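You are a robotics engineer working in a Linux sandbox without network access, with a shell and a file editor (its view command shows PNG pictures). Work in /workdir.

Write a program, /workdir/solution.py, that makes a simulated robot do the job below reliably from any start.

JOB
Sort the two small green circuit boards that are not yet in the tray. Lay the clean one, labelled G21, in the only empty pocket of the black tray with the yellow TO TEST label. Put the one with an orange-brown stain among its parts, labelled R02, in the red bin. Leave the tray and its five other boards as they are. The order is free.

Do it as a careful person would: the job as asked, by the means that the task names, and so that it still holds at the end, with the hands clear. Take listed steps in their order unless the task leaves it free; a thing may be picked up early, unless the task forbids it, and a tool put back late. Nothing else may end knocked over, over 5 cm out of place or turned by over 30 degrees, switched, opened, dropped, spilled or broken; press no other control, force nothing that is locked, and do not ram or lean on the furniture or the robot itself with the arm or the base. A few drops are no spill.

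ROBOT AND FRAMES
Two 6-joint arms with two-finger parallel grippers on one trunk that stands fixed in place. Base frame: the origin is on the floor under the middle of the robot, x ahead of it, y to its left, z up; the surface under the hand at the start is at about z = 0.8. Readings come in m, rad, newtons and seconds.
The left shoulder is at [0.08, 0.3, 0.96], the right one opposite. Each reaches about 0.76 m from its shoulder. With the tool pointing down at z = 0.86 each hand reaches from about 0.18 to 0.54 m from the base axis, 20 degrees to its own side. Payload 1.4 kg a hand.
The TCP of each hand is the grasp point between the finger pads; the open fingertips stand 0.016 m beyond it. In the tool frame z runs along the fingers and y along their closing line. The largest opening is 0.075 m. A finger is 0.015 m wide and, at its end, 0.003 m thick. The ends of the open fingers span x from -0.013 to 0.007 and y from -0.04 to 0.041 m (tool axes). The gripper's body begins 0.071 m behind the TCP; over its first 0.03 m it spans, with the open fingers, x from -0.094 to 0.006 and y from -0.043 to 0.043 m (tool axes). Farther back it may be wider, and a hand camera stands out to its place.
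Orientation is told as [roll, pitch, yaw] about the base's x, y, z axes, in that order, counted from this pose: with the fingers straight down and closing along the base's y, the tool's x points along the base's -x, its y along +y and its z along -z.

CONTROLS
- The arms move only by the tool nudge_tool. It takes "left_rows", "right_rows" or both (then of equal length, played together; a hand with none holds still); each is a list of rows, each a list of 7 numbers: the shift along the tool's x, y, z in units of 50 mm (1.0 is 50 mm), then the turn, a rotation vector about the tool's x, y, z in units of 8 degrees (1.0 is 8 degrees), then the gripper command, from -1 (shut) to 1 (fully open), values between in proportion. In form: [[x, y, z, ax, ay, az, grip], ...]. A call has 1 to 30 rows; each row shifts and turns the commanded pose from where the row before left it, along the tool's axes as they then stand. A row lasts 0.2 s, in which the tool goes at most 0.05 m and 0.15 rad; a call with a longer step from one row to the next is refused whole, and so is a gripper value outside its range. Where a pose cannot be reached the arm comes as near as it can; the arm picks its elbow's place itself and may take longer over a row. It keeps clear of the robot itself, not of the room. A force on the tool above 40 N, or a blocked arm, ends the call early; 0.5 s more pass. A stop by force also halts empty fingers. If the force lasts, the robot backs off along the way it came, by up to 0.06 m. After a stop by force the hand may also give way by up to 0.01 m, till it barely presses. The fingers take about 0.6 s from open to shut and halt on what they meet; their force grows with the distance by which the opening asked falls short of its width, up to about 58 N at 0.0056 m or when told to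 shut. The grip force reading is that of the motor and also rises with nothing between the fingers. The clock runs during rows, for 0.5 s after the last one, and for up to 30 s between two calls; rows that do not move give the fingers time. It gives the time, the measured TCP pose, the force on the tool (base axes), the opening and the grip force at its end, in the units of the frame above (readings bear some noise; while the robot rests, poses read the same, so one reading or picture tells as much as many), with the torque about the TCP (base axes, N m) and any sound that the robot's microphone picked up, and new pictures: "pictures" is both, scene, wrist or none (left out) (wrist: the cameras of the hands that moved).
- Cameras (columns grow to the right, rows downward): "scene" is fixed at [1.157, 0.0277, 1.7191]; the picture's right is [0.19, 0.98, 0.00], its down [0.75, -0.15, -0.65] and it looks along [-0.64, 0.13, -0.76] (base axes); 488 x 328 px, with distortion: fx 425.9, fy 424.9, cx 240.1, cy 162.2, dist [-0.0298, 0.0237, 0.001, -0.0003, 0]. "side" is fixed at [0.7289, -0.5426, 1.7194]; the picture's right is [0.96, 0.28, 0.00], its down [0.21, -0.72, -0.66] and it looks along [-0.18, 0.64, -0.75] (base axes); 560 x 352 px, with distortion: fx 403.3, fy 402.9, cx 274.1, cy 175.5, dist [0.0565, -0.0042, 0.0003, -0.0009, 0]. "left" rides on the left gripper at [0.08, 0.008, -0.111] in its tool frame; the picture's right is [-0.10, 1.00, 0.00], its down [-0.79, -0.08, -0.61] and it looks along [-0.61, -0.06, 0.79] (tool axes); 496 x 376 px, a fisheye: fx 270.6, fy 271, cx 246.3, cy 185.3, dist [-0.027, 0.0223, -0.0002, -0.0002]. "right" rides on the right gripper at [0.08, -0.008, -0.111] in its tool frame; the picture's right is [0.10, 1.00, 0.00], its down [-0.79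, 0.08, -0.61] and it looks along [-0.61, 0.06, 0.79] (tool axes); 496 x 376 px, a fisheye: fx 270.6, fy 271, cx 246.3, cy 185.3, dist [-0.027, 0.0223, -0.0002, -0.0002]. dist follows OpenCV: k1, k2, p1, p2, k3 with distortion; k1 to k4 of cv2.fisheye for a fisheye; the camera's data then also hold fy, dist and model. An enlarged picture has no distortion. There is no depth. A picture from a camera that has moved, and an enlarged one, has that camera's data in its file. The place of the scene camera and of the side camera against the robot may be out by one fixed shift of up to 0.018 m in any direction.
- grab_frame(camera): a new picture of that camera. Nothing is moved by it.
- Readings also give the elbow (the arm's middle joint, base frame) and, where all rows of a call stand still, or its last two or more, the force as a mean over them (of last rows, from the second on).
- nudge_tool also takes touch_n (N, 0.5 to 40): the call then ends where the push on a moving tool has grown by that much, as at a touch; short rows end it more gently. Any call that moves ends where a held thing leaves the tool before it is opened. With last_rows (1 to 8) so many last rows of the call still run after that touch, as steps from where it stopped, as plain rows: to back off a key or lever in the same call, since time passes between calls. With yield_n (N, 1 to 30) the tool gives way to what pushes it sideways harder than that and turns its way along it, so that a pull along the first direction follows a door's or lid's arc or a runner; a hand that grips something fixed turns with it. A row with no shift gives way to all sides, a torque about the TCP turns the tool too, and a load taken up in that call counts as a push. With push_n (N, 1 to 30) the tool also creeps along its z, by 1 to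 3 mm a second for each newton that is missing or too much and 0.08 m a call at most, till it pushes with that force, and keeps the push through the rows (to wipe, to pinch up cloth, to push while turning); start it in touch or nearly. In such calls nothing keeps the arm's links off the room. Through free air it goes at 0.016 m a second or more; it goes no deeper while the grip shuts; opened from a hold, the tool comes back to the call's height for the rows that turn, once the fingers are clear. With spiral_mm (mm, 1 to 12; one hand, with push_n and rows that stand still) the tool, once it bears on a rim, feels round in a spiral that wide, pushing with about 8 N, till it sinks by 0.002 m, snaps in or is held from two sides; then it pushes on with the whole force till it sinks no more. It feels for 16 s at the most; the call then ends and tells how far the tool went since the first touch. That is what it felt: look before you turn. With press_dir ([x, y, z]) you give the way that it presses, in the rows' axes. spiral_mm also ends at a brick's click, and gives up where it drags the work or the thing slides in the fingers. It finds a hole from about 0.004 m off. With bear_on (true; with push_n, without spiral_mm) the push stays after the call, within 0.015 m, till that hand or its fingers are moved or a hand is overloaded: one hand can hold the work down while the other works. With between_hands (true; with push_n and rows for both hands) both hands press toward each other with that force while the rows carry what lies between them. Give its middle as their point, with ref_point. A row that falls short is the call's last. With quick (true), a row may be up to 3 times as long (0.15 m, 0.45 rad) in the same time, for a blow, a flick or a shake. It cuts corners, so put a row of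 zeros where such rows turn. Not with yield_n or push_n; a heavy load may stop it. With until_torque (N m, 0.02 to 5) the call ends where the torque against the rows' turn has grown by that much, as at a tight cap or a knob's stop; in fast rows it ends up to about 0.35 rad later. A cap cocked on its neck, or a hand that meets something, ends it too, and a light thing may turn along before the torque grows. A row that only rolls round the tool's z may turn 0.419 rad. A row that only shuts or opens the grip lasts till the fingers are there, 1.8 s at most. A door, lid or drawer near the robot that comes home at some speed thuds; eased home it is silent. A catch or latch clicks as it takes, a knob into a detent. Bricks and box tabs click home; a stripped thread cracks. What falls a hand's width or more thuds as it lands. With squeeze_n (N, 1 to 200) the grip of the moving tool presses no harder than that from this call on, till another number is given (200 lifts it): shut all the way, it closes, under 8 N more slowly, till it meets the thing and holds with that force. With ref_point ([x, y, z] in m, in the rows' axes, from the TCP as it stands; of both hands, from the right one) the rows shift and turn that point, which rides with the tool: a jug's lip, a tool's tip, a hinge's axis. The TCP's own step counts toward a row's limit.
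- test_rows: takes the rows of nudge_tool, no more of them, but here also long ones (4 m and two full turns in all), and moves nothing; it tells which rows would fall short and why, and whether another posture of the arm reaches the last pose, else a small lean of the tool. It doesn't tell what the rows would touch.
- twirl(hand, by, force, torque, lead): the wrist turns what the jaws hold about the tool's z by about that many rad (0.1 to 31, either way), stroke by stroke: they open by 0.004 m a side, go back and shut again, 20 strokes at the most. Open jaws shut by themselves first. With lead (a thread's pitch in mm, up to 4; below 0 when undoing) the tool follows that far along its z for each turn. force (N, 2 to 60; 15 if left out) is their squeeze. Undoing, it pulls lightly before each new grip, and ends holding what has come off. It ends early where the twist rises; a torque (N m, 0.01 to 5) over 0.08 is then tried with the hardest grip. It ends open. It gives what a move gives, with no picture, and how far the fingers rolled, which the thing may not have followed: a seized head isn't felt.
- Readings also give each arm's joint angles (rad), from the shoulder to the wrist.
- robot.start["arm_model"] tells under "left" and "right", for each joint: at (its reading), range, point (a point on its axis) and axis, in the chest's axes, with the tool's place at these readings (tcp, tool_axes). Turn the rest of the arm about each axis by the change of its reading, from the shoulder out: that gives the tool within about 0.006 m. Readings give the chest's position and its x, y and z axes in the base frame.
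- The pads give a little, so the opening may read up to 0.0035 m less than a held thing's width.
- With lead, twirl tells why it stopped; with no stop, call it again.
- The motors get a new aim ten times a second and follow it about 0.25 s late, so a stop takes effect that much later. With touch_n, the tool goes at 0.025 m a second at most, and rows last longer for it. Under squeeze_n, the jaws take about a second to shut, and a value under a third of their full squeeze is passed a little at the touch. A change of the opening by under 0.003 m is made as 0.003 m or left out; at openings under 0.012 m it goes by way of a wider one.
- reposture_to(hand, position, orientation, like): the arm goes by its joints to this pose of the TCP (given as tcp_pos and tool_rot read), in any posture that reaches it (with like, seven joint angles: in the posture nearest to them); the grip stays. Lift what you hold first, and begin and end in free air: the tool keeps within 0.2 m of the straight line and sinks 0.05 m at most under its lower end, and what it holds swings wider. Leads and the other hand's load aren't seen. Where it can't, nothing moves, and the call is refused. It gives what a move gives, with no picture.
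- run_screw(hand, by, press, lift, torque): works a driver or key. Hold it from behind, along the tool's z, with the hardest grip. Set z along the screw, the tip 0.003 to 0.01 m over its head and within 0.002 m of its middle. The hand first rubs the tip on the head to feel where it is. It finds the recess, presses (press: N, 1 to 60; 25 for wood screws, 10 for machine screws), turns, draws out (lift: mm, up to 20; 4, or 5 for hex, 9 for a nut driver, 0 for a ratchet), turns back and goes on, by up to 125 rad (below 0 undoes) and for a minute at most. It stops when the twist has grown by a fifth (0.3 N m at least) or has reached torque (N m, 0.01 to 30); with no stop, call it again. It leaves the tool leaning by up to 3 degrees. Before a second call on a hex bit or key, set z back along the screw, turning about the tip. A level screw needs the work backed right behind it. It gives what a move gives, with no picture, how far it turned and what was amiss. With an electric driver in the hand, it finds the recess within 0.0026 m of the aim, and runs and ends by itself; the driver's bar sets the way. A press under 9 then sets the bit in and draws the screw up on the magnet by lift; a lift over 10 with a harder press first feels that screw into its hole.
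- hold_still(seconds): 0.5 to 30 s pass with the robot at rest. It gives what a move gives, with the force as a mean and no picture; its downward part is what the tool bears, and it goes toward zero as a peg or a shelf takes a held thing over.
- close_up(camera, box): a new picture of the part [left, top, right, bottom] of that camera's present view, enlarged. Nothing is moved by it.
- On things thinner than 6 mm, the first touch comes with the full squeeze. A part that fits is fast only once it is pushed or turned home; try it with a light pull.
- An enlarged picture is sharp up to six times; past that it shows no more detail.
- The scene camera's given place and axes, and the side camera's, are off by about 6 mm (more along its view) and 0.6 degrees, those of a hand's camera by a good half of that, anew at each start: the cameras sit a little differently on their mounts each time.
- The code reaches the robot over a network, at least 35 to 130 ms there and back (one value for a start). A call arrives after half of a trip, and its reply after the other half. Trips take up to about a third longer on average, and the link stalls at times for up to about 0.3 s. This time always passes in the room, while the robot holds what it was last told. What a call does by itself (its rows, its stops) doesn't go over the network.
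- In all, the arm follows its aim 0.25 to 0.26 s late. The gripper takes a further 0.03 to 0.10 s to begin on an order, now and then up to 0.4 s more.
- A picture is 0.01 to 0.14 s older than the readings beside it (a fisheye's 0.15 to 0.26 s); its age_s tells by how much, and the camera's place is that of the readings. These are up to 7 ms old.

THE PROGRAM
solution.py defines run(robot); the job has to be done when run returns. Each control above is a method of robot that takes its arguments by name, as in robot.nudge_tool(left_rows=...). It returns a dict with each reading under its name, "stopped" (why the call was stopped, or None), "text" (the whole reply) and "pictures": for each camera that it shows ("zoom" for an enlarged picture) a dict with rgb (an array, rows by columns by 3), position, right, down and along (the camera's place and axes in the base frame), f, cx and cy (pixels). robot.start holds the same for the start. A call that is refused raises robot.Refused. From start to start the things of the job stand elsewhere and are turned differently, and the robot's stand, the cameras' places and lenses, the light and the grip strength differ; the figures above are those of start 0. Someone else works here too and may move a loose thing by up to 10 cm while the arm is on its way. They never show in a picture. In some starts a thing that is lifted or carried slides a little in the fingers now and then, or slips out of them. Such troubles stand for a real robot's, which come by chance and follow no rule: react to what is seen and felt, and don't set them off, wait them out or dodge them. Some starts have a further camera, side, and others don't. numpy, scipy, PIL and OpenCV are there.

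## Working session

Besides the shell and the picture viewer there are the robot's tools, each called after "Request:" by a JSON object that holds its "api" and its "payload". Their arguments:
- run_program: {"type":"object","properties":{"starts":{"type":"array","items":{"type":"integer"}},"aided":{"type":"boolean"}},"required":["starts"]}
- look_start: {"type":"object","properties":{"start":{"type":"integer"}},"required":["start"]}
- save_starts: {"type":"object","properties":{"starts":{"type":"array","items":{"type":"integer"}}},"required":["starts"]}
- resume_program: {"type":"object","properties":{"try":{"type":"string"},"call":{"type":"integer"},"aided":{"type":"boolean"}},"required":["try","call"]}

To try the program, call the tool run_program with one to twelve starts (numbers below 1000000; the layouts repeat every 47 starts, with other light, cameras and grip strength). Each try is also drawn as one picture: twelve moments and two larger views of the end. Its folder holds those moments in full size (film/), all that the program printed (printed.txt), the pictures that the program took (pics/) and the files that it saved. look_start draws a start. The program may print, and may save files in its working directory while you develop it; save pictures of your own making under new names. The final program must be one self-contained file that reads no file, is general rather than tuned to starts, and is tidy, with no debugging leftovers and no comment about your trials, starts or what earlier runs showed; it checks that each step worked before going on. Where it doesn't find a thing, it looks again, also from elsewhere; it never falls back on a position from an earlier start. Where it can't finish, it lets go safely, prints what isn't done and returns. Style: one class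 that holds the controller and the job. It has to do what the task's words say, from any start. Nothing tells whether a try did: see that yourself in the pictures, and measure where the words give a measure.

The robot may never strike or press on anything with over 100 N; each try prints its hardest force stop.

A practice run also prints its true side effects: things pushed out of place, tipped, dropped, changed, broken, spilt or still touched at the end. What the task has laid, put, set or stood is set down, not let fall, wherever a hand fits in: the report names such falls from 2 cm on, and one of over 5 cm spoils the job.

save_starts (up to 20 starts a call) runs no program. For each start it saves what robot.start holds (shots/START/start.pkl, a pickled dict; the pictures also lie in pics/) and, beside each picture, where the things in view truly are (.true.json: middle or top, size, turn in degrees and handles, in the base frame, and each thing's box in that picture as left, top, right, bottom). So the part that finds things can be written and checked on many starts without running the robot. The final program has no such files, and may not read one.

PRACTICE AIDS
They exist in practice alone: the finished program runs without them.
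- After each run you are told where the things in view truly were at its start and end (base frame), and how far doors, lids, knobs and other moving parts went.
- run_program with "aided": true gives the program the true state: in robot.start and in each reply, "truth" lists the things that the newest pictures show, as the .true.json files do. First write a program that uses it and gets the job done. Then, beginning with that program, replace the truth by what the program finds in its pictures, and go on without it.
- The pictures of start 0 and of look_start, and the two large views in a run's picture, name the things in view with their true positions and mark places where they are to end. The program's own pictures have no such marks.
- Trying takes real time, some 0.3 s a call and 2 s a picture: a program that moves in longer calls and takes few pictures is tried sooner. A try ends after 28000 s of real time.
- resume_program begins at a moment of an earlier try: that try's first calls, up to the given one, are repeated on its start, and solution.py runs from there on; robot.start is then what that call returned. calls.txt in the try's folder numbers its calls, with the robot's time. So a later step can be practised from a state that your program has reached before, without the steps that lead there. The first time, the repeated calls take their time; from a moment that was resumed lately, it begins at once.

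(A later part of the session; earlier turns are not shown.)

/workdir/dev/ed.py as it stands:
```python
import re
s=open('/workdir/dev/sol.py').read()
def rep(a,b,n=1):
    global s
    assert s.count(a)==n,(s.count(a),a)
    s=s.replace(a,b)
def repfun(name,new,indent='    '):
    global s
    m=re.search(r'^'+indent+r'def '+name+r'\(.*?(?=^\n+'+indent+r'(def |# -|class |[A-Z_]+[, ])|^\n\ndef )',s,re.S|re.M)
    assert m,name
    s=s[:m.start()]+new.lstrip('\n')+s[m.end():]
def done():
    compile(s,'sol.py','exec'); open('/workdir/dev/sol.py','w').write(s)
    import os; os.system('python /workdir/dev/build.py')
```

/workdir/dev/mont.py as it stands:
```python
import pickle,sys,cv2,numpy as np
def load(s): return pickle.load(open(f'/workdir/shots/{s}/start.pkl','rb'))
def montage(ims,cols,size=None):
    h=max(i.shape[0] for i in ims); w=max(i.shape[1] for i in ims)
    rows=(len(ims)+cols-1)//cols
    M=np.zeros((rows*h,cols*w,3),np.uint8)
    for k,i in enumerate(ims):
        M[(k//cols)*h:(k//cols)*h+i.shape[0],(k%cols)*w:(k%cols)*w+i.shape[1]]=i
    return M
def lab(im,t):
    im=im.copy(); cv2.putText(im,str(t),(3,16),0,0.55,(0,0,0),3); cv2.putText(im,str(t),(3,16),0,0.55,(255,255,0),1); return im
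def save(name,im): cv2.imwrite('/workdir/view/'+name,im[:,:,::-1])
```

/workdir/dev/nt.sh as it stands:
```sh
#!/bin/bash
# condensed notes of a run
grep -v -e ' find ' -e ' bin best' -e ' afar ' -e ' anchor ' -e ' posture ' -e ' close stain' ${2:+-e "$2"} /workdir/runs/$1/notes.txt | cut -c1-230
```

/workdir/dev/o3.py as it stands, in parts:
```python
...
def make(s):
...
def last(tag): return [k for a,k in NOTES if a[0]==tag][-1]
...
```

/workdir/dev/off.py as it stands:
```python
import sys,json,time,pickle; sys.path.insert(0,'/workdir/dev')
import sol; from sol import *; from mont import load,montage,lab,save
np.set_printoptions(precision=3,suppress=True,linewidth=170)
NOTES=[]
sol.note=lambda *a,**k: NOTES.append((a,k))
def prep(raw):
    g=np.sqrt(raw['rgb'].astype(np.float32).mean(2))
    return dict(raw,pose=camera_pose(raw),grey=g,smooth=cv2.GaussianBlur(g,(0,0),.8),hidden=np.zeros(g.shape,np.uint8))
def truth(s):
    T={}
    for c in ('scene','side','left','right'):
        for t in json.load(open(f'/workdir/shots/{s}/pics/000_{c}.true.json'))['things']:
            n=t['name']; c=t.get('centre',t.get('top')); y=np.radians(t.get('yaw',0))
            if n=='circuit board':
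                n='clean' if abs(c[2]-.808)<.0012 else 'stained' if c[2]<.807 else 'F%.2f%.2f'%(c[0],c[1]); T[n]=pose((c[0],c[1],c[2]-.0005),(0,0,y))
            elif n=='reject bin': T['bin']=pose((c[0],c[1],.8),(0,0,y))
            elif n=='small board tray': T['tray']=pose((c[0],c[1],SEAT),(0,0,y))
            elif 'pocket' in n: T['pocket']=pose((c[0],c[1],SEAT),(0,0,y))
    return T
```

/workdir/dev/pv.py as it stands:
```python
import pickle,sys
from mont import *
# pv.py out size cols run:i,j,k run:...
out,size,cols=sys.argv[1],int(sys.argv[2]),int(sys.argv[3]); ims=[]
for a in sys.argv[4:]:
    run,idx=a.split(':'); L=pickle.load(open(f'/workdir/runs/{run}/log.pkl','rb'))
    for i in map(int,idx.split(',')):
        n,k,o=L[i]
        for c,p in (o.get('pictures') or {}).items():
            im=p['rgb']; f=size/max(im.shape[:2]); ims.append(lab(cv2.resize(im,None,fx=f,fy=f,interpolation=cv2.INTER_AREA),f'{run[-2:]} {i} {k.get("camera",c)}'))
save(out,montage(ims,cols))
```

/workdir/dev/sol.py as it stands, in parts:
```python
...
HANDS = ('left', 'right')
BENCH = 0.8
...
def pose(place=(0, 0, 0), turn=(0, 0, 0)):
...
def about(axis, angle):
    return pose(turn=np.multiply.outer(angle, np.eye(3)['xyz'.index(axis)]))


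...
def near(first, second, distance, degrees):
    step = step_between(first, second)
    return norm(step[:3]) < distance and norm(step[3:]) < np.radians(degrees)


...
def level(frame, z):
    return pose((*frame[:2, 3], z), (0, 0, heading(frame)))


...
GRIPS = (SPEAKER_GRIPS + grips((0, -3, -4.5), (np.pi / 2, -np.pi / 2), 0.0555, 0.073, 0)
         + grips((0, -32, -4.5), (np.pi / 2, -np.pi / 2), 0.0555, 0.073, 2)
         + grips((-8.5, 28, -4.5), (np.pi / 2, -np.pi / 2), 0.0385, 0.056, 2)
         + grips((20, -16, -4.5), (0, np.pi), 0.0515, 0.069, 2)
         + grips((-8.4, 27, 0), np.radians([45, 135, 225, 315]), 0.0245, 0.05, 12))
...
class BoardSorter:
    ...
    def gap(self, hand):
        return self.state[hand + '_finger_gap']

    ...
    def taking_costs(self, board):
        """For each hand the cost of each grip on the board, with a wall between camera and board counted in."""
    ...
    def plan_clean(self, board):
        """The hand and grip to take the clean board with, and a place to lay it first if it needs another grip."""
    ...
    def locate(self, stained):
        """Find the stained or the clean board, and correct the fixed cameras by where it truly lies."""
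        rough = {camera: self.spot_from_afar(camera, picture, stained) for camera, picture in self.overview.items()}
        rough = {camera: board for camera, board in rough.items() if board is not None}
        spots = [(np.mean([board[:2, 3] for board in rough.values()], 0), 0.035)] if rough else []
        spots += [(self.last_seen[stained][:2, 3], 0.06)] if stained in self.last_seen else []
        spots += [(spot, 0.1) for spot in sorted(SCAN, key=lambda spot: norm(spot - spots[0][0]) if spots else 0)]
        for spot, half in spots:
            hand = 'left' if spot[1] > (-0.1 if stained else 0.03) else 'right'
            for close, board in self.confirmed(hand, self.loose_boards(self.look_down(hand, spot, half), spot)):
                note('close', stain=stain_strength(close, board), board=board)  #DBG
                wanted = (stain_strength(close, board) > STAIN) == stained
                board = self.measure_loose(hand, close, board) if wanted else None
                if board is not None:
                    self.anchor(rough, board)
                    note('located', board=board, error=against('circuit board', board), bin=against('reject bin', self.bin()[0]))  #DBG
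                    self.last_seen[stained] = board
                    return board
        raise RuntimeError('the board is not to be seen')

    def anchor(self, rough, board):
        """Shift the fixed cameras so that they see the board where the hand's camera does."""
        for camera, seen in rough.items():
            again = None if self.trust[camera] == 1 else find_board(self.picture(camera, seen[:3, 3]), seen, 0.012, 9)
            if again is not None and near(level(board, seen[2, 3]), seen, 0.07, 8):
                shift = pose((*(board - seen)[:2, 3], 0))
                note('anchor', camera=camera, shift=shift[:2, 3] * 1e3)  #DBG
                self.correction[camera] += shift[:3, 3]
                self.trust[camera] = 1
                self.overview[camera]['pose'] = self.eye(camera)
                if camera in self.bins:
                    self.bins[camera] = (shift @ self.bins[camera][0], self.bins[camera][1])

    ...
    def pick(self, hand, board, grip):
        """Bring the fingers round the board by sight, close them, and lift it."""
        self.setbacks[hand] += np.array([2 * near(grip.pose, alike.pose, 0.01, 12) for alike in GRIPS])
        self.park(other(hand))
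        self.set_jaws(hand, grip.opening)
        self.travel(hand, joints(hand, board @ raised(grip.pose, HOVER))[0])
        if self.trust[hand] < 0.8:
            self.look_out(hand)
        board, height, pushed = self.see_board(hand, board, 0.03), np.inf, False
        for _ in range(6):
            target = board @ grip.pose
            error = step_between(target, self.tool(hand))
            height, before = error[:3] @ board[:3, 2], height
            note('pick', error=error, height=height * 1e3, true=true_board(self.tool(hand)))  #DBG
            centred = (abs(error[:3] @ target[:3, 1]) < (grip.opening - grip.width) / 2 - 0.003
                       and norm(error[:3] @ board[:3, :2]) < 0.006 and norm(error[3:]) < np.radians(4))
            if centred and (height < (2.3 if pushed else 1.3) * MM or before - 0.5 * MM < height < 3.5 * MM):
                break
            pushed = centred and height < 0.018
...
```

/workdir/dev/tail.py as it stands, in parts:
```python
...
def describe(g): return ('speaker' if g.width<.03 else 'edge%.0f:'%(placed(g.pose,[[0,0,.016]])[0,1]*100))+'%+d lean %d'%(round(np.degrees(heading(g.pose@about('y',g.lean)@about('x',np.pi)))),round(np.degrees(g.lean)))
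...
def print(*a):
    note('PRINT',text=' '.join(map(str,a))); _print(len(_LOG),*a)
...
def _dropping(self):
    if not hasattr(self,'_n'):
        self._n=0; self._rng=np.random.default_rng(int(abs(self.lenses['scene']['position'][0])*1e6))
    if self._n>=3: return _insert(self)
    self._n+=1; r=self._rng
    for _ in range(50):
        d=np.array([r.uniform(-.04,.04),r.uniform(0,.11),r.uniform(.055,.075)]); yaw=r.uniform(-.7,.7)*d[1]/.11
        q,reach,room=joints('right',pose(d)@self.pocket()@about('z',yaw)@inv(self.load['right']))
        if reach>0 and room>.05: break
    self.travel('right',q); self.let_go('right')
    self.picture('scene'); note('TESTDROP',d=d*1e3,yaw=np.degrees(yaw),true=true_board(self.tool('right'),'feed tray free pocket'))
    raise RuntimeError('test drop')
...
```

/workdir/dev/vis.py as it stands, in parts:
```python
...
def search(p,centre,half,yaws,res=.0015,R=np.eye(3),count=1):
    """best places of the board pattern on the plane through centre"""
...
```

```bash
cd /workdir/dev; cat > e10.py <<'EOF'
from ed import *
rep("for _ in range(6):\n            target","for _ in range(7):\n            target")
rep("""                    self.anchor(rough, board)
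""","""                    self.anchor(rough if board[2, 3] < BENCH + 0.025 else {}, board)
""")
rep("near(level(board, seen[2, 3]), seen, 0.07, 8)","near(board, seen, 0.07, 8)")
done()
EOF
python e10.py; cat > o10.py <<'EOF'
from o3 import *
cases=[(12,(.553,-.278,.844),-169,(34,-19,0)),(21,(.501,-.209,.845),-177,(32,-14,0)),(16,(.528,-.272,.849),163,(32,5,0)),(19,(.486,-.073,.846),169,(33,-1,0))]
for s,c,y,r in cases:
    b,T=make(s); B=pose(c,np.radians(r))@about('z',np.radians(y))
    tk=b.taking_costs(B)
    for h in HANDS:
        o=np.argsort(tk[h]); seen={}
        for i in o:
            k=sol.describe(GRIPS[i]).split(' lean')[0]+str(round(GRIPS[i].width*1e3))
            if tk[h][i]<np.inf and k not in seen: seen[k]='%s(%d) %.1f'%(sol.describe(GRIPS[i]),GRIPS[i].width*1e3,tk[h][i])
        print(s,h,list(seen.values())[:5])
    h,g,place=b.plan_clean(B); print('   ->',np.round(last('plan')['costs'],1),h,sol.describe(g),place is not None)
EOF
python o10.py
```

```text
1514 lines
unused: []
12 left []
12 right ['speaker+0 lean 0(24) 5.8', 'speaker+45 lean -10(24) 12.6', 'speaker-135 lean 25(24) 20.5', 'speaker-45 lean 0(24) 27.6']
   -> [17.6  inf 13.4] right speaker+0 lean 0 True
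21 left []
21 right ['speaker+0 lean 5(24) 7.2', 'speaker+45 lean -5(24) 14.6', 'speaker-45 lean -5(24) 25.4']
   -> [ 7.9  inf 13.8] right speaker+0 lean 5 False
16 left []
16 right ['speaker+0 lean 15(24) 8.7', 'speaker+45 lean 15(24) 23.9']
   -> [ 9.4  inf 15.1] right speaker+0 lean 15 False
19 left []
19 right ['speaker+0 lean -5(24) 12.4', 'speaker+45 lean 5(24) 25.5']
   -> [13.9  inf 75.8] right speaker+0 lean 10 False
```

```bash
cd /workdir/dev; sed -i 's/d=np.array(\[r.uniform(-.04,.04),r.uniform(0,.11),r.uniform(.055,.075)\])/d=np.array([r.uniform(-.03,.03),r.uniform(.04,.058) if self._n<3 else r.uniform(.08,.105),r.uniform(.06,.075)])/' tail_drop.py; cp tail_drop.py tail.py; python build.py
```

```text
1514 lines
unused: []
```

Request:
{"api": "run_program", "payload": {"starts": [12,16,21,22,23], "aided": true}}

```text
start 12: the program ran to its end; ended at 542 s after 423 calls; force stops 0; side effects: feed tray was pushed out of place; picture: runs/017_start12/film.png
truly, at the start (base frame, m): circuit board middle [0.517, -0.085, 0.808], turned 166.0 degrees; feed tray free pocket top [0.546, -0.302, 0.832], turned 180.0 degrees; circuit board middle [0.427, 0.091, 0.805], turned 173.0 degrees; reject bin middle [0.801, 0.067, 0.862], turned 119.0 degrees; circuit board middle [0.547, -0.406, 0.837], turned 180.0 degrees; circuit board middle [0.62, -0.302, 0.837], turned 180.0 degrees; small board tray middle [0.62, -0.354, 0.832], turned 180.0 degrees; circuit board middle [0.62, -0.405, 0.837], turned -180.0 degrees; rework mat middle [0.53, -0.104, 0.801], turned 180.0 degrees; circuit board middle [0.694, -0.303, 0.837], turned 180.0 degrees; circuit board middle [0.693, -0.405, 0.837], turned -180.0 degrees; nest brush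 middle [0.77, 0.38, 0.824], turned -168.0 degrees
truly, at the end (base frame, m): circuit board middle [0.446, -0.303, 0.84], turned 128.0 degrees; feed tray free pocket top [0.435, -0.323, 0.832], turned -172.0 degrees; circuit board middle [0.836, 0.122, 0.809], turned 131.0 degrees; reject bin middle [0.801, 0.067, 0.863], turned 119.0 degrees; circuit board middle [0.453, -0.424, 0.837], turned -172.0 degrees; circuit board middle [0.525, -0.413, 0.837], turned -172.0 degrees; small board tray middle [0.516, -0.363, 0.832], turned -172.0 degrees; circuit board middle [0.511, -0.313, 0.837], turned -172.0 degrees; circuit board middle [0.598, -0.403, 0.837], turned -172.0 degrees; circuit board middle [0.584, -0.302, 0.837], turned -172.0 degrees
truly, parts that move: near tester start button slides from 0 (shut) to 4 (open) mm: -0 at the start, -0 to -0 on the way, -0 at the end; near tester power switch turns from 0 (shut) to 90 (open) degrees: 90 at the start, 90 to 90 on the way, 90 at the end; tray clamp air switch turns from 0 (shut) to 90 (open) degrees: 0 at the start, 0 to 0 on the way, 0 at the end
77 Trouble: test drop.
111 Trouble: the board is not where it was.
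168 Trouble: test drop.
207 Trouble: the fingers do not come to lie round the board.
246 Trouble: the fingers do not come to lie round the board.
285 Trouble: the fingers do not come to lie round the board.
325 Trouble: the fingers do not come to lie round the board.
380 Trouble: the fingers do not come to lie round the board.
421 Trouble: the fingers do not come to lie round the board.
424 Not done: The clean board is not in its pocket.
calls 424 pictures 221 real 978 s cpu 147

start 16: the program ran to its end; ended at 383 s after 287 calls; force stops 0; side effects: none; picture: runs/017_start16/film.png
truly, at the start (base frame, m): circuit board middle [0.522, -0.09, 0.808], turned 132.0 degrees; feed tray free pocket top [0.54, -0.298, 0.832], turned 180.0 degrees; circuit board middle [0.426, 0.197, 0.805], turned -71.0 degrees; reject bin middle [0.681, 0.155, 0.862], turned -67.0 degrees; circuit board middle [0.541, -0.402, 0.837], turned 180.0 degrees; circuit board middle [0.614, -0.298, 0.837], turned 180.0 degrees; small board tray middle [0.614, -0.35, 0.832], turned 180.0 degrees; nest brush middle [0.62, 0.33, 0.824], turned -168.0 degrees; circuit board middle [0.614, -0.401, 0.837], turned -180.0 degrees; rework mat middle [0.524, -0.1, 0.801], turned 180.0 degrees; circuit board middle [0.688, -0.299, 0.837], turned 180.0 degrees; circuit board middle [0.687, -0.401, 0.837], turned -180.0 degrees; sponge middle [0.78, 0.33, 0.816]
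truly, at the end (base frame, m): circuit board middle [0.556, -0.269, 0.837], turned 176.0 degrees; feed tray free pocket top [0.555, -0.27, 0.832], turned 177.0 degrees; circuit board middle [0.652, 0.158, 0.809], turned -160.0 degrees; reject bin middle [0.681, 0.155, 0.863], turned -67.0 degrees; circuit board middle [0.55, -0.373, 0.837], turned 177.0 degrees; near tester start button middle [0.502, -0.782, 0.931], slid to -0.0 (shut 0.0, open 0.004); circuit board middle [0.623, -0.377, 0.837], turned 177.0 degrees; small board tray middle [0.626, -0.326, 0.832], turned 177.0 degrees; nest brush middle [0.62, 0.33, 0.824], turned -168.0 degrees; near tester power switch middle [0.566, -0.773, 0.936], turned to 90.0 degrees (shut 0.0, open 90.0)
truly, parts that move: near tester start button slides from 0 (shut) to 4 (open) mm: -0 at the start, -0 to -0 on the way, -0 at the end; near tester power switch turns from 0 (shut) to 90 (open) degrees: 90 at the start, 90 to 90 on the way, 90 at the end; near tester reset button slides from 0 (shut) to 4 (open) mm: -0 at the start, -0 to -0 on the way, -0 at the end; main switch turns from 0 (shut) to 90 (open) degrees: 90 at the start, 90 to 90 on the way, 90 at the end; tray clamp air switch turns from 0 (shut) to 90 (open) degrees: 0 at the start, 0 to 0 on the way, 0 at the end; near tester probe nest slides from 0 (shut) to 4 (open) mm: -0 at the start, -0 to -0 on the way, -0 at the end; spray bottle trigger turns from 0 (shut) to 20 (open) degrees: -0 at the start, -0 to -0 on the way, -0 at the end
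72 Trouble: test drop.
111 Trouble: test drop.
145 Trouble: the fingers do not come to lie round the board.
196 Trouble: test drop.
220 Trouble: the tray with its boards is not where it was.
calls 288 pictures 166 real 689 s cpu 109

start 21: the program ran to its end; ended at 449 s after 342 calls; force stops 0; side effects: feed tray was pushed out of place; picture: runs/017_start21/film.png
truly, at the start (base frame, m): circuit board middle [0.501, -0.025, 0.808], turned -27.0 degrees; feed tray free pocket top [0.496, -0.234, 0.832], turned 180.0 degrees; circuit board middle [0.423, 0.17, 0.805], turned 118.0 degrees; reject bin middle [0.74, 0.201, 0.862], turned -21.0 degrees; circuit board middle [0.497, -0.338, 0.837], turned 180.0 degrees; small board tray middle [0.57, -0.286, 0.832], turned 180.0 degrees; circuit board middle [0.57, -0.337, 0.837], turned -180.0 degrees; circuit board middle [0.57, -0.234, 0.837], turned 180.0 degrees; circuit board middle [0.643, -0.337, 0.837], turned -180.0 degrees; circuit board middle [0.644, -0.235, 0.837], turned 180.0 degrees; rework mat middle [0.48, -0.036, 0.801], turned 180.0 degrees; nest brush middle [0.72, 0.43, 0.824], turned -168.0 degrees; near tester start button middle [0.602, -0.682, 0.931], slid to -0.0 (shut 0.0, open 0.004)
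truly, at the end (base frame, m): circuit board middle [0.542, -0.183, 0.845], turned -157.0 degrees; feed tray free pocket top [0.543, -0.208, 0.832], turned -167.0 degrees; circuit board middle [0.729, 0.18, 0.809], turned -108.0 degrees; reject bin middle [0.741, 0.201, 0.863], turned -21.0 degrees; circuit board middle [0.568, -0.307, 0.837], turned -167.0 degrees; near tester start button middle [0.602, -0.682, 0.931], slid to -0.0 (shut 0.0, open 0.004); near tester reset button middle [0.602, -0.728, 0.931], slid to -0.0 (shut 0.0, open 0.004); circuit board middle [0.639, -0.291, 0.837], turned -167.0 degrees
truly, parts that move: near tester start button slides from 0 (shut) to 4 (open) mm: -0 at the start, -0 to -0 on the way, -0 at the end; near tester reset button slides from 0 (shut) to 4 (open) mm: -0 at the start, -0 to -0 on the way, -0 at the end; near tester power switch turns from 0 (shut) to 90 (open) degrees: 90 at the start, 90 to 90 on the way, 90 at the end; tray clamp air switch turns from 0 (shut) to 90 (open) degrees: 0 at the start, 0 to 0 on the way, 0 at the end; near tester probe nest slides from 0 (shut) to 4 (open) mm: -0 at the start, -0 to -0 on the way, -0 at the end; main switch turns from 0 (shut) to 90 (open) degrees: 90 at the start, 90 to 90 on the way, 90 at the end
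101 Trouble: test drop.
132 Trouble: the board is not where it was.
184 Trouble: the fingers do not come to lie round the board.
223 Trouble: the board is not where it was.
263 Trouble: the fingers do not come to lie round the board.
265 Trouble: the right arm stopped: out of reach.
301 Trouble: the board is not where it was.
340 Trouble: the fingers do not come to lie round the board.
343 Not done: The clean board is not in its pocket.
calls 343 pictures 204 real 800 s cpu 133

start 22: the program ran to its end; ended at 1128 s after 773 calls; force stops 0; side effects: none; picture: runs/017_start22/film.png
truly, at the start (base frame, m): circuit board middle [0.344, -0.038, 0.808], turned 96.0 degrees; feed tray free pocket top [0.415, -0.198, 0.832], turned 180.0 degrees; circuit board middle [0.285, 0.283, 0.805], turned 8.0 degrees; reject bin middle [0.655, 0.199, 0.862], turned -102.0 degrees; circuit board middle [0.416, -0.302, 0.837], turned 180.0 degrees; circuit board middle [0.489, -0.301, 0.837], turned -180.0 degrees; small board tray middle [0.489, -0.25, 0.832], turned 180.0 degrees; circuit board middle [0.489, -0.198, 0.837], turned 180.0 degrees; circuit board middle [0.562, -0.301, 0.837], turned -180.0 degrees; circuit board middle [0.563, -0.199, 0.837], turned 180.0 degrees; nest brush middle [0.67, 0.43, 0.824], turned -168.0 degrees; rework mat middle [0.399, 0.0, 0.801], turned 180.0 degrees; near tester start button middle [0.552, -0.682, 0.931], slid to -0.0 (shut 0.0, open 0.004); near tester power switch middle [0.616, -0.673, 0.936], turned to 90.0 degrees (shut 0.0, open 90.0)
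truly, at the end (base frame, m): circuit board middle [0.416, -0.197, 0.837], turned 180.0 degrees; feed tray free pocket top [0.415, -0.199, 0.832], turned -180.0 degrees; circuit board middle [0.624, 0.201, 0.809], turned -178.0 degrees; reject bin middle [0.655, 0.199, 0.863], turned -102.0 degrees; circuit board middle [0.416, -0.302, 0.837], turned -180.0 degrees; circuit board middle [0.488, -0.302, 0.837], turned -180.0 degrees; small board tray middle [0.489, -0.251, 0.832], turned -180.0 degrees; near tester start button middle [0.552, -0.682, 0.931], slid to -0.0 (shut 0.0, open 0.004); circuit board middle [0.562, -0.302, 0.837], turned -179.0 degrees; circuit board middle [0.489, -0.198, 0.837], turned 180.0 degrees; near tester reset button middle [0.552, -0.728, 0.931], slid to -0.0 (shut 0.0, open 0.004); near tester power switch middle [0.616, -0.673, 0.936], turned to 90.0 degrees (shut 0.0, open 90.0); circuit board middle [0.563, -0.199, 0.837], turned 180.0 degrees
truly, parts that move: near tester start button slides from 0 (shut) to 4 (open) mm: -0 at the start, -0 to -0 on the way, -0 at the end; near tester power switch turns from 0 (shut) to 90 (open) degrees: 90 at the start, 90 to 90 on the way, 90 at the end; near tester reset button slides from 0 (shut) to 4 (open) mm: -0 at the start, -0 to -0 on the way, -0 at the end; main switch turns from 0 (shut) to 90 (open) degrees: 90 at the start, 90 to 90 on the way, 90 at the end; tray clamp air switch turns from 0 (shut) to 90 (open) degrees: 0 at the start, 0 to 0 on the way, 0 at the end; near tester probe nest slides from 0 (shut) to 4 (open) mm: -0 at the start, -0 to -0 on the way, -0 at the end
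104 Trouble: test drop.
237 Trouble: the board is not to be seen.
332 Trouble: the board is not to be seen.
413 Trouble: the board is not where it was.
470 Trouble: test drop.
508 Trouble: test drop.
606 Trouble: the tray with its boards is not where it was.
673 Trouble: the tray with its boards is not where it was.
calls 774 pictures 511 real 1877 s cpu 449

start 23: the program ran to its end; ended at 498 s after 307 calls; force stops 0; side effects: board g tipped; feed tray was pushed out of place; board g was dropped, not set down; picture: runs/017_start23/film.png
truly, at the start (base frame, m): circuit board middle [0.467, 0.077, 0.808], turned -179.0 degrees; feed tray free pocket top [0.556, -0.148, 0.832], turned 180.0 degrees; circuit board middle [0.368, 0.196, 0.805], turned -8.0 degrees; reject bin middle [0.635, 0.296, 0.862], turned -151.0 degrees; circuit board middle [0.557, -0.252, 0.837], turned 180.0 degrees; circuit board middle [0.63, -0.251, 0.837], turned -180.0 degrees; small board tray middle [0.63, -0.2, 0.832], turned 180.0 degrees; circuit board middle [0.63, -0.148, 0.837], turned 180.0 degrees; rework mat middle [0.54, 0.05, 0.801], turned -180.0 degrees; circuit board middle [0.703, -0.251, 0.837], turned -180.0 degrees; circuit board middle [0.704, -0.149, 0.837], turned 180.0 degrees; nest brush middle [0.72, 0.48, 0.824], turned -168.0 degrees; near tester start button middle [0.602, -0.632, 0.931], slid to -0.0 (shut 0.0, open 0.004); near tester power switch middle [0.666, -0.623, 0.936], turned to 90.0 degrees (shut 0.0, open 90.0); near tester reset button middle [0.602, -0.678, 0.931], slid to -0.0 (shut 0.0, open 0.004)
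truly, at the end (base frame, m): circuit board middle [0.633, -0.077, 0.844], turned -165.0 degrees; feed tray free pocket top [0.628, -0.102, 0.832], turned -176.0 degrees; circuit board middle [0.615, 0.327, 0.809], turned -53.0 degrees; reject bin middle [0.635, 0.298, 0.862], turned -151.0 degrees; near tester start button middle [0.602, -0.632, 0.931], slid to -0.0 (shut 0.0, open 0.004); near tester reset button middle [0.602, -0.678, 0.931], slid to -0.0 (shut 0.0, open 0.004)
truly, parts that move: near tester start button slides from 0 (shut) to 4 (open) mm: -0 at the start, -0 to -0 on the way, -0 at the end; near tester power switch turns from 0 (shut) to 90 (open) degrees: 90 at the start, 90 to 90 on the way, 90 at the end; near tester reset button slides from 0 (shut) to 4 (open) mm: -0 at the start, -0 to -0 on the way, -0 at the end; near tester probe nest slides from 0 (shut) to 4 (open) mm: -0 at the start, -0 to -0 on the way, -0 at the end; main switch turns from 0 (shut) to 90 (open) degrees: 90 at the start, 90 to 90 on the way, 90 at the end; tray clamp air switch turns from 0 (shut) to 90 (open) degrees: 0 at the start, 0 to 0 on the way, 0 at the end
31 Trouble: the board is not where it was.
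98 Trouble: test drop.
134 Trouble: the fingers do not come to lie round the board.
136 Trouble: the right arm stopped: out of reach.
182 Trouble: the fingers do not come to lie round the board.
184 Trouble: the right arm stopped: out of reach.
222 Trouble: the board is not where it was.
256 Trouble: the board is not where it was.
286 Trouble: the board is not where it was.
305 Trouble: the board is not where it was.
308 Not done: The clean board is not in its pocket.
calls 308 pictures 192 real 844 s cpu 163
```

```bash
cd /workdir/dev; f(){ ./nt.sh $1 ' travel ' | awk -v a=$2 -v b=$3 '$1>=a && $1<=b' | cut -c1-150 | grep -e TEST -e located -e ' plan' -e ' pick' -e approach -e PRINT -e closed -e ' load ' | sed 's/ bin=.*//; s/lag=.*//'; echo; }; f 017_start12 76 210; f 017_start23 97 136; f 017_start21 100 186
```

```text
 77 TESTDROP d=[-4.9 47.4 75] yaw=-6.48 true=[-1. -3. 20.] y-115.0 t34
 77 PRINT text=Trouble: test drop.
 96 located board=<0.5452 -0.3039 0.8514 y-116.3 t34.1> error=(-1.8 -4.9 -0.6|-29.1 17.8 -1.2)
 96 plan costs=[inf inf 33] hand=right grip=speaker-45 lean 40 place=<0.4900 -0.1000 0.8045 y180.0 t0.0> n=918
 99 pick error=(10.1 16.3 46.7|-1.3 0.8 -0.0) height=49.8 true=[ 547. -299.  852.] y-115.0 t34
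101 approach err=(1.1 1.0 -0.6|0.1 -0.1 0.4) 
102 pick error=(7.6 10.3 8.7|1.0 -0.4 1.1) height=14.3 true=[ 547. -299.  852.] y-115.0 t34
104 approach err=(-3.5 -0.9 -8.8|-0.1 0.7 -0.2) 
105 pick error=(-1.6 5.2 3.3|-0.2 1.0 -0.4) height=4.71 true=[ 547. -299.  852.] y-115.0 t34
107 pick error=(-1.0 5.8 -3.2|-8.6 1.0 -3.5) height=-1.12 true=[ 548. -302.  852.] y-109.0 t26
110 approach err=(1.5 0.3 6.1|-0.0 -0.4 0.3) 
111 PRINT text=Trouble: the board is not where it was.
126 located board=<0.5451 -0.3124 0.8440 y-103.8 t1.5> error=(-1.9 -3.4 -0.0|-1.5 -0.4 -0.8)
126 plan costs=[8.38 inf 5.7] hand=right grip=edge0:-90 lean 15 place=<0.4900 -0.1000 0.8045 y-140.0 t0.0> n=918
129 pick error=(-6.5 -2.8 54.1|-0.4 0.4 -0.5) height=54.2 true=[ 547. -309.  844.] y-103.0 t0
131 approach err=(1.2 0.0 2.9|-0.0 -0.5 -0.2) 
132 pick error=(2.2 2.9 17.1|-0.9 -0.3 0.3) height=17 true=[ 547. -309.  844.] y-103.0 t0
134 pick error=(4.2 3.1 -3.1|-0.9 -0.4 0.3) height=-3.24 true=[ 547. -309.  844.] y-103.0 t0
135 closed gap=55.5 force=33.1
137 load off=(-0.4 -1.8 5.6|-0.1 0.9 -1.6) gap=55.5
139 load off=(-0.4 -2.3 6.1|-0.5 1.0 -1.6) gap=55.5
141 approach err=(0.2 -0.3 -2.5|-0.1 0.3 -0.2) 
154 located board=<0.4841 -0.0944 0.8143 y-140.6 t0.0> error=(-2.9 6.6 6.3|-0.0 -0.0 -0.6)
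154 plan costs=[1.4] hand=right grip=speaker+0 lean 15 n=918
157 pick error=(-2.1 1.6 59.6|-1.0 0.5 -0.5) height=59.5 true=[ 487. -101.  808.] y-140.0 t0
159 approach err=(-1.3 -1.4 -0.1|0.1 -0.1 0.3) 
160 pick error=(-1.1 2.3 14.0|0.1 -0.6 0.5) height=14 true=[ 487. -101.  808.] y-140.0 t0
162 pick error=(-0.1 2.7 1.3|0.1 -0.6 0.7) height=1.2 true=[ 487. -101.  808.] y-140.0 t0
163 closed gap=23.8 force=30.6
165 load off=(2.2 -0.3 -1.1|0.2 -0.6 -0.4) gap=23.8
168 TESTDROP d=[2.23 57.2 70.1] yaw=-8.68 true=[-13.7 -18.2   8. ] y118.0 t22
168 PRINT text=Trouble: test drop.
183 located board=<0.5603 -0.2867 0.8393 y116.5 t21.5> error=(-1.7 -4.7 -0.7|15.0 -15.4 -1.5)
183 plan costs=[inf inf 42.4] hand=right grip=speaker+45 lean -5 place=<0.4900 -0.1400 0.8045 y-100.0 t0.0> n=918
186 pick error=(-16.9 -18.3 49.8|-0.5 1.1 0.4) height=55.5 true=[ 562. -282.  840.] y118.0 t22
188 approach err=(0.9 2.9 8.8|0.7 -0.4 0.0) 
189 pick error=(-2.2 1.9 21.2|0.7 -1.2 0.2) height=19.7 true=[ 562. -282.  840.] y118.0 t22
191 approach err=(3.4 1.2 8.8|0.5 -0.9 -0.0) 
192 pick error=(-0.8 -2.1 21.1|0.6 -0.4 0.0) height=20.2 true=[ 562. -282.  840.] y118.0 t22
194 approach err=(2.7 0.7 8.1|0.3 -0.6 -0.3) 
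195 pick error=(-1.0 -2.0 21.2|0.2 -0.4 -0.3) height=20.3 true=[ 562. -282.  840.] y118.0 t22
197 approach err=(2.3 1.2 9.3|0.3 -1.2 -0.5) 
198 pick error=(-1.2 -2.2 21.2|0.8 -1.5 -0.4) height=20.5 true=[ 562. -282.  840.] y118.0 t22
200 approach err=(2.5 1.1 8.3|0.5 -1.1 0.4) 
201 pick error=(-1.4 -2.0 21.1|0.4 -1.0 0.2) height=20.4 true=[ 562. -282.  840.] y118.0 t22
203 approach err=(2.7 0.8 8.4|0.1 -0.8 -0.1) 
204 pick error=(-1.3 -1.9 21.1|-0.0 -0.9 -0.2) height=20.3 true=[ 562. -282.  840.] y118.0 t22
206 approach err=(2.1 1.1 9.1|0.6 -1.2 -0.3) 
207 PRINT text=Trouble: the fingers do not come to lie round the board.

 98 TESTDROP d=[26.9 40.5 68.5] yaw=13.6 true=[ -6. -24.  12.] y-169.0 t38
 98 PRINT text=Trouble: test drop.
114 located board=<0.5569 -0.1203 0.8434 y-160.0 t38.3> error=(-5.1 3.7 -0.6|33.8 -18.3 8.7)
114 plan costs=[22.9 inf 11] hand=right grip=speaker+0 lean 0 place=<0.4100 0.0200 0.8045 y140.0 t0.0> n=846
117 pick error=(-19.2 -26.2 39.7|0.0 2.0 1.3) height=51.1 true=[ 562. -124.  844.] y-169.0 t38
119 approach err=(0.0 1.2 3.7|0.3 -0.3 0.2) 
120 pick error=(-3.0 -5.0 13.6|0.4 -0.0 -0.1) height=14.2 true=[ 562. -124.  844.] y-169.0 t38
122 pick error=(-2.6 -5.4 13.7|1.1 -0.1 -0.0) height=14.4 true=[ 566. -122.  844.] y-169.0 t38
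124 pick error=(-3.7 -6.3 13.5|2.2 -2.3 1.6) height=15.1 true=[ 582. -110.  844.] y-171.0 t38
126 pick error=(-4.6 -7.0 13.1|2.9 -4.1 3.1) height=15.5 true=[ 595. -100.  844.] y-172.0 t38
128 approach err=(1.8 3.0 2.3|0.8 -0.2 0.2) 
129 pick error=(-3.8 -3.8 13.0|1.0 -0.5 0.2) height=13.4 true=[ 595. -100.  844.] y-172.0 t38
131 pick error=(-4.2 -3.7 12.6|1.8 -2.7 -1.6) height=13.1 true=[605. -93. 844.] y-170.0 t38
133 approach err=(1.3 3.4 1.3|0.2 -1.6 0.7) 
134 PRINT text=Trouble: the fingers do not come to lie round the board.
136 stop text=[right hand out of reach, approached as far as the arm can: row 5 (row 5: the arm can't take that pose from this posture; short by 0.013
136 PRINT text=Trouble: the right arm stopped: out of reach.

101 TESTDROP d=[16.8 47.9 67.5] yaw=2.65 true=[ -5. -25.  13.] y-178.0 t35
101 PRINT text=Trouble: test drop.
120 located board=<0.5047 -0.2076 0.8455 y-175.0 t35.0> error=(3.7 1.4 0.5|32.3 -13.6 2.9)
120 plan costs=[6.52 inf 11.8] hand=right grip=speaker+0 lean 10 n=666
123 pick error=(-8.0 -30.1 51.3|-0.3 -3.2 0.6) height=59.9 true=[ 501. -209.  845.] y-178.0 t35
125 approach err=(-0.4 -1.5 -0.0|-0.3 -0.1 0.2) 
126 pick error=(-3.8 -6.8 10.0|0.1 0.2 -0.0) height=12.5 true=[ 501. -209.  845.] y-178.0 t35
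128 pick error=(-3.3 -7.0 9.4|0.5 0.3 -0.6) height=12.1 true=[ 502. -208.  845.] y-178.0 t35
130 pick error=(-4.2 -7.5 8.5|2.4 -2.2 1.6) height=11.8 true=[ 518. -197.  845.] y-180.0 t35
132 PRINT text=Trouble: the board is not where it was.
162 located board=<0.5393 -0.1833 0.8445 y-178.0 t34.7> error=(8.3 3.7 -0.5|30.3 -16.7 2.9)
162 plan costs=[13.3 inf 15.6] hand=right grip=speaker+0 lean 10 n=648
165 pick error=(-3.0 -24.9 60.4|-1.3 -4.5 1.1) height=63.4 true=[ 531. -187.  845.] y179.0 t35
167 approach err=(3.5 0.5 7.1|-0.7 -1.1 -0.0) 
168 pick error=(-0.0 -4.1 16.3|-0.4 -1.4 -0.3) height=15.6 true=[ 531. -187.  845.] y179.0 t35
170 approach err=(-0.4 0.3 -1.5|0.1 0.1 -0.1) 
171 pick error=(-2.7 -6.6 11.9|-0.0 -0.0 -0.5) height=13.9 true=[ 531. -187.  845.] y179.0 t35
173 pick error=(-3.7 -7.0 9.2|0.8 -0.4 0.0) height=12.1 true=[ 536. -184.  845.] y178.0 t35
175 pick error=(-3.9 -7.1 8.7|1.8 -2.8 -2.5) height=11.7 true=[ 546. -178.  845.] y-179.0 t35
177 approach err=(-1.6 6.9 -2.0|2.5 0.9 0.3) 
178 pick error=(-4.2 0.4 8.9|2.2 1.4 -0.0) height=8.01 true=[ 546. -177.  845.] y-179.0 t35
180 approach err=(-2.0 5.4 -2.5|0.5 0.4 0.7) 
181 pick error=(-4.9 0.9 8.4|0.9 0.4 1.1) height=7.58 true=[ 546. -177.  845.] y-179.0 t35
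183 approach err=(-1.5 6.1 -2.5|1.0 0.5 0.5) 
184 PRINT text=Trouble: the fingers do not come to lie round the board.
```

```bash
cd /workdir/dev; cat > s2.py <<'EOF'
import pickle,glob,numpy as np,re
for r in sorted(glob.glob('../runs/01[0-7]_*')):
    try: L=pickle.load(open(r+'/log.pkl','rb'))
    except Exception: continue
    T0=L[0][2].get('truth') or []
    P=[t for t in T0 if 'free pocket' in t['name']]
    if not P: continue
    P=np.array(P[0]['top']); lines=open(r+'/notes.txt').read().split('\n'); out=[]; n=0
    for j,l in enumerate(lines):
        if ' closed ' in l: c=int(l.split()[0]); n+=1; gap=re.search('gap=([\d.]+)',l).group(1)
        if 'slipped' in l:
            i=int(l.split()[0]); h='left' if 'left_rows' in L[c-1][1] else 'right'; p0=np.array(L[c-1][2][h+'_tcp_pos']); p1=np.array(L[i-1][2][h+'_tcp_pos'])
            nx=[x for x in lines[j:] if ' located ' in x]; b=re.search('<(.*?)>',nx[0]).group(1).split() if nx else None
            out.append('gap%s from %s stop %s dt %.1f land %s'%(gap[:2],((p0-P)*100).round()[:2],((p1-P)*100).round(),L[i-1][2]['clock']-L[c-1][2]['clock'],b and (((np.array(b[:3],float)-P)*100).round(),b[4])))
    if out: print(r[8:],'grasps',n); print('   '+'\n   '.join(out))
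EOF
python s2.py 2>/dev/null; python pv.py d2.png 600 2 005_start3:7,13
```

```text
010_start0 grasps 9
   gap23 from [-5. 14.] stop [-7. 13.  1.] dt 2.0 land (array([-7., 16., -3.]), 't0.0')
   gap24 from [-5. 15.] stop [-6. 14.  1.] dt 2.1 land (array([-6., 17., -3.]), 't0.0')
   gap23 from [-6. 14.] stop [-2.  7.  9.] dt 3.4 land None
010_start20 grasps 3
   gap23 from [-3. 18.] stop [1. 5. 9.] dt 4.4 land (array([ 15., -10.,   1.]), 't0.0')
011_start0 grasps 5
   gap24 from [-9. 18.] stop [-4. 10.  7.] dt 3.5 land (array([-4., 14., -3.]), 't0.0')
   gap24 from [-5. 15.] stop [-2.  9.  8.] dt 3.8 land (array([-3., 13., -3.]), 't0.0')
012_start0 grasps 7
   gap24 from [-9. 18.] stop [-10.  18.   2.] dt 2.7 land (array([-10.,  20.,  -3.]), 't0.0')
   gap24 from [-10.  17.] stop [-10.  17.   2.] dt 2.1 land (array([-10.,  19.,  -3.]), 't0.0')
   gap24 from [-10.  17.] stop [-7. 12.  8.] dt 4.0 land (array([-9., 18., -3.]), 't0.0')
   gap24 from [-8. 16.] stop [-9. 15.  2.] dt 1.8 land (array([-8., 18., -3.]), 't0.0')
012_start15 grasps 5
   gap23 from [-16.  14.] stop [-11.   9.   8.] dt 4.2 land (array([-11.,  13.,  -3.]), 't0.0')
   gap23 from [-13.  12.] stop [-9.  7.  8.] dt 4.1 land (array([-10.,  13.,  -3.]), 't0.0')
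012_start29 grasps 4
   gap54 from [ 6. 17.] stop [ 1. 17.  2.] dt 4.6 land (array([ 5., 18., -2.]), 't0.0')
015_start4 grasps 4
   gap55 from [ 7. 23.] stop [-2. 21.  4.] dt 6.7 land (array([-1., 22., -1.]), 't0.0')
```

View /workdir/view/d2.png

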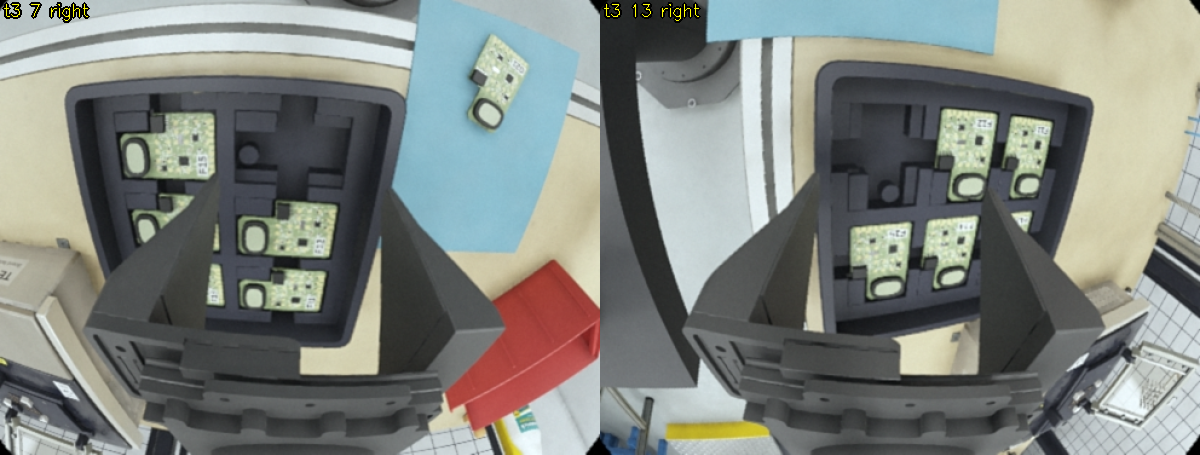

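```bash
cd /workdir/dev; f(){ ./nt.sh $1 ' travel ' | awk -v a=$2 -v b=$3 '$1>=a && $1<=b' | cut -c1-150 | grep -e TEST -e located -e ' plan' -e PRINT -e closed | sed 's/ bin=.*//; s/lag=.*//'; echo; }; f 017_start22 100 780; f 017_start16 70 290; python - <<'EOF'
import pickle
L=pickle.load(open('/workdir/runs/017_start22/log.pkl','rb'))
print([(i,k['camera'][0],n[0]) for i,(n,k,o) in enumerate(L) if o.get('pictures') and (104<i<125 or 385<i<414 or 508<i<530 or 596<i<608)])
EOF
```

```text
104 TESTDROP d=[-28.4 47.8 69.5] yaw=-15.1 true=[ 38. -42.  38.] y166.0 t0
104 PRINT text=Trouble: test drop.
237 PRINT text=Trouble: the board is not to be seen.
332 PRINT text=Trouble: the board is not to be seen.
408 located board=<0.3343 0.1907 0.9749 y-91.0 t69.4> error=(-289.7 -10.3 165.9|-50.6 -56.4 75.3)
408 plan costs=[1.17] hand=right grip=speaker+0 lean 10 n=1098
413 PRINT text=Trouble: the board is not where it was.
453 located board=<0.3602 -0.1599 0.8681 y170.6 t0.1> error=(-16.8 -3.9 -1.9|0.0 0.1 4.6)
453 plan costs=[5.95 8.89 7.09] hand=right grip=speaker+0 lean 25 n=1098
465 closed gap=24 force=32
470 TESTDROP d=[8.08 40.1 61] yaw=-14.6 true=[ 11. -28.  16.] y180.0 t36
470 PRINT text=Trouble: test drop.
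488 located board=<0.3894 -0.1719 0.8469 y-176.7 t35.9> error=(-14.6 -1.9 -1.1|35.5 5.2 3.2)
488 plan costs=[14.2 inf 18.8] hand=right grip=speaker+0 lean 15 n=1098
503 closed gap=24 force=32.6
508 TESTDROP d=[-28.2 88.5 70.1] yaw=-29.4 true=[ 35. -98.  14.] y160.0 t53
508 PRINT text=Trouble: test drop.
521 located board=<0.3770 -0.0681 0.8529 y152.6 t49.4> error=(-3.0 31.9 6.9|-48.6 -8.7 -7.0)
521 plan costs=[inf 4.27 6.48] hand=left grip=edge-0:-90 lean 0 place=<0.3700 -0.0200 0.8045 y-60.0 t0.0> n=1098
543 closed gap=55.2 force=31.7
562 located board=<0.3609 -0.0148 0.8254 y-57.6 t0.0> error=(-10.1 6.2 17.4|0.0 -0.0 4.4)
562 plan costs=[1.02] hand=right grip=speaker+0 lean 0 n=1098
581 closed gap=24 force=31
606 PRINT text=Trouble: the tray with its boards is not where it was.
635 located board=<0.3960 -0.0397 0.8261 y-40.6 t0.0> error=(-13.0 3.3 18.1|0.0 -0.0 4.4)
635 plan costs=[1] hand=right grip=speaker+0 lean 0 n=1098
648 closed gap=24 force=32.6
673 PRINT text=Trouble: the tray with its boards is not where it was.
702 located board=<0.4219 -0.0378 0.8176 y-40.7 t8.7> error=(10.9 4.2 9.6|-1.5 -8.6 4.3)
702 plan costs=[1] hand=right grip=speaker+0 lean 0 n=1098
718 closed gap=24 force=32.1

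 72 TESTDROP d=[-20.4 47.8 73.7] yaw=13 true=[  2. -26.  14.] y173.0 t33
 72 PRINT text=Trouble: test drop.
 87 located board=<0.5346 -0.2661 0.8454 y176.4 t33.0> error=(-3.4 5.9 -0.6|33.0 2.0 3.3)
 87 plan costs=[13.3 inf 18.3] hand=right grip=speaker+0 lean 20 n=720
106 closed gap=23.2 force=32.5
111 TESTDROP d=[-0.436 44.4 73.4] yaw=-13.6 true=[ -9. -33.  21.] y131.0 t31
111 PRINT text=Trouble: test drop.
126 located board=<0.5446 -0.2570 0.8519 y131.9 t30.9> error=(-4.4 8.0 -1.1|30.7 2.8 0.8)
126 plan costs=[5.19 inf 10.2] hand=right grip=speaker+0 lean 15 n=720
145 PRINT text=Trouble: the fingers do not come to lie round the board.
169 located board=<0.5623 -0.2258 0.8519 y128.0 t30.7> error=(-4.7 9.2 -1.1|30.7 0.9 -0.0)
169 plan costs=[7.46 inf 12.3] hand=right grip=speaker+0 lean 30 n=612
191 closed gap=23.5 force=31.7
196 TESTDROP d=[-27.3 102 60.8] yaw=-23 true=[  17.3 -104.     7. ] y177.0 t52
196 PRINT text=Trouble: test drop.
220 PRINT text=Trouble: the tray with its boards is not where it was.
225 located board=<0.5583 -0.1403 0.8598 y178.9 t51.5> error=(12.3 22.7 20.8|-51.3 -4.7 1.8)
225 plan costs=[3.07] hand=right grip=speaker+0 lean 35 n=594
240 closed gap=23.8 force=33.4

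[(106, 's', 'g'), (107, 's', 'g'), (108, 's', 'c'), (109, 's', 'c'), (111, 'r', 'g'), (112, 'r', 'c'), (113, 'r', 'c'), (114, 'r', 'c'), (115, 'r', 'c'), (116, 'r', 'c'), (117, 'r', 'c'), (118, 'r', 'c'), (119, 'r', 'c'), (120, 'r', 'c'), (121, 'r', 'c'), (122, 'r', 'c'), (123, 'r', 'c'), (124, 'r', 'c'), (386, 'r', 'c'), (387, 'r', 'c'), (388, 'r', 'c'), (389, 'r', 'c'), (390, 'r', 'c'), (391, 'r', 'c'), (392, 'r', 'c'), (393, 'r', 'c'), (394, 'r', 'c'), (395, 'r', 'c'), (396, 'r', 'c'), (399, 'r', 'g'), (400, 'r', 'c'), (401, 'r', 'c'), (402, 'r', 'c'), (405, 'l', 'g'), (406, 'l', 'c'), (407, 'l', 'c'), (412, 'r', 'c'), (510, 's', 'g'), (511, 's', 'g'), (512, 's', 'c'), (513, 's', 'c'), (514, 's', 'c'), (515, 's', 'c'), (517, 'r', 'g'), (518, 'r', 'c'), (519, 'r', 'c'), (520, 'r', 'c'), (524, 'l', 'c'), (527, 'l', 'c'), (529, 'l', 'c'), (597, 'l', 'c'), (598, 'l', 'c'), (601, 'l', 'c'), (602, 'l', 'c'), (603, 'l', 'c'), (604, 'l', 'c'), (605, 'l', 'c')]
```

```bash
cd /workdir/dev; awk '$1>=586 && $1<=606' ../runs/017_start22/notes.txt | cut -c1-175 | grep -v travel; awk '$1>=111 && $1<=125' ../runs/017_start22/notes.txt | cut -c1-110;  python pv.py d3.png 300 4 017_start22:111,112,113,407,601,602,603,604
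```

```text
589 tray alike=[0.925 0.961]
590 find share=0.849 score=0.763
591 find share=0.8 score=0.79
591 sight offset=(11.2 3.4 52.0|1.3 -3.6 0.4) true=[11.  2. 57.] y-180.0 t4
593 approach err=(-2.4 0.8 -0.2|-0.2 0.1 0.0) lag=[-10 7 4 -6 -5 -11]
594 find share=0.612 score=0.808
594 cell i=2 off=(0.3 0.1 -0.3|-0.5 -0.1 -0.1)
595 find share=0.822 score=0.769
595 cell i=5 off=(0.9 -1.1 -1.1|0.0 0.2 0.2)
596 find share=0.572 score=0.83
596 cell i=0
597 find share=0.151 score=0.164
597 cell i=3
598 find share=0.0136 score=0.233
598 cell i=1
598 cells rest={2:(-0.0 -0.3 0.1|0.6 -0.3 -0.6) 5:(0.0 0.4 -0.2|0.0 -0.6 -0.2)} off=(8.7 0.8 -0.4|-1.1 3.0 -3.0)
599 find share=0.843 score=0.724
599 sight offset=(2.1 -2.7 24.9|0.9 -0.8 -0.7) true=[ 3. -3. 30.] y180.0 t0
599 lined offsets=[3 25.7] aim=<0.4170 -0.1924 0.8369 y-174.4 t5.0> pocket=(0.2 -0.7 -0.8|0.1 -0.4 0.4)
601 approach err=(2.0 -1.7 1.3|-0.1 -0.5 -0.4) lag=[-6 9 6 -3 -9 -13]
602 find share=0.586 score=0.801
602 cell i=2
603 find share=0.809 score=0.816
603 cell i=5 off=(0.0 -0.4 -0.2|-0.1 0.7 -0.3)
604 find share=0.592 score=0.813
604 cell i=0
605 find share=0.118 score=0.175
605 cell i=3
606 find share=0.0476 score=0.215
606 cell i=1
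606 PRINT text=Trouble: the tray with its boards is not where it was.
112 fingers hand=right share=0.409 correction=[-2.7 -0.134 1.68]
113 find share=0.132 score=0.512
114 find share=0.224 score=0.536
115 find share=0.0842 score=0.555
116 find share=0.914 score=0.886
116 close stain=0.029 board=<0.5016 -0.1946 0.8570 y-175.7 t6.8>
117 find share=0.914 score=0.888
118 find share=0.914 score=0.898
118 cell i=2 off=(0.3 -0.2 -0.1|0.1 -0.1 0.0)
119 find share=0.0329 score=0
119 cell i=5
120 find share=0.908 score=0.895
120 cell i=0 off=(-0.2 -0.7 1.0|0.0 -0.1 -0.1)
121 find share=0.868 score=0.9
121 cell i=3 off=(0.2 -0.5 -0.7|0.0 -0.3 0.3)
121 cells rest={2:(-0.2 -0.2 -0.1|0.2 -0.7 0.0) 0:(0.2 0.2 0.2|0.3 -0.6 -0.0) 3:(-0.0 0.0 -0.2|0.3 -0.5 0.4)} 
122 find share=0.862 score=0.896
122 close stain=0.0271 board=<0.5090 -0.2979 0.8617 y-175.3 t7.0>
123 find share=0.914 score=0.89
124 find share=0.914 score=0.897
124 cell i=2 off=(0.3 -0.2 -0.1|0.3 -0.1 0.1)
125 find share=0.0219 score=0
125 cell i=5
```

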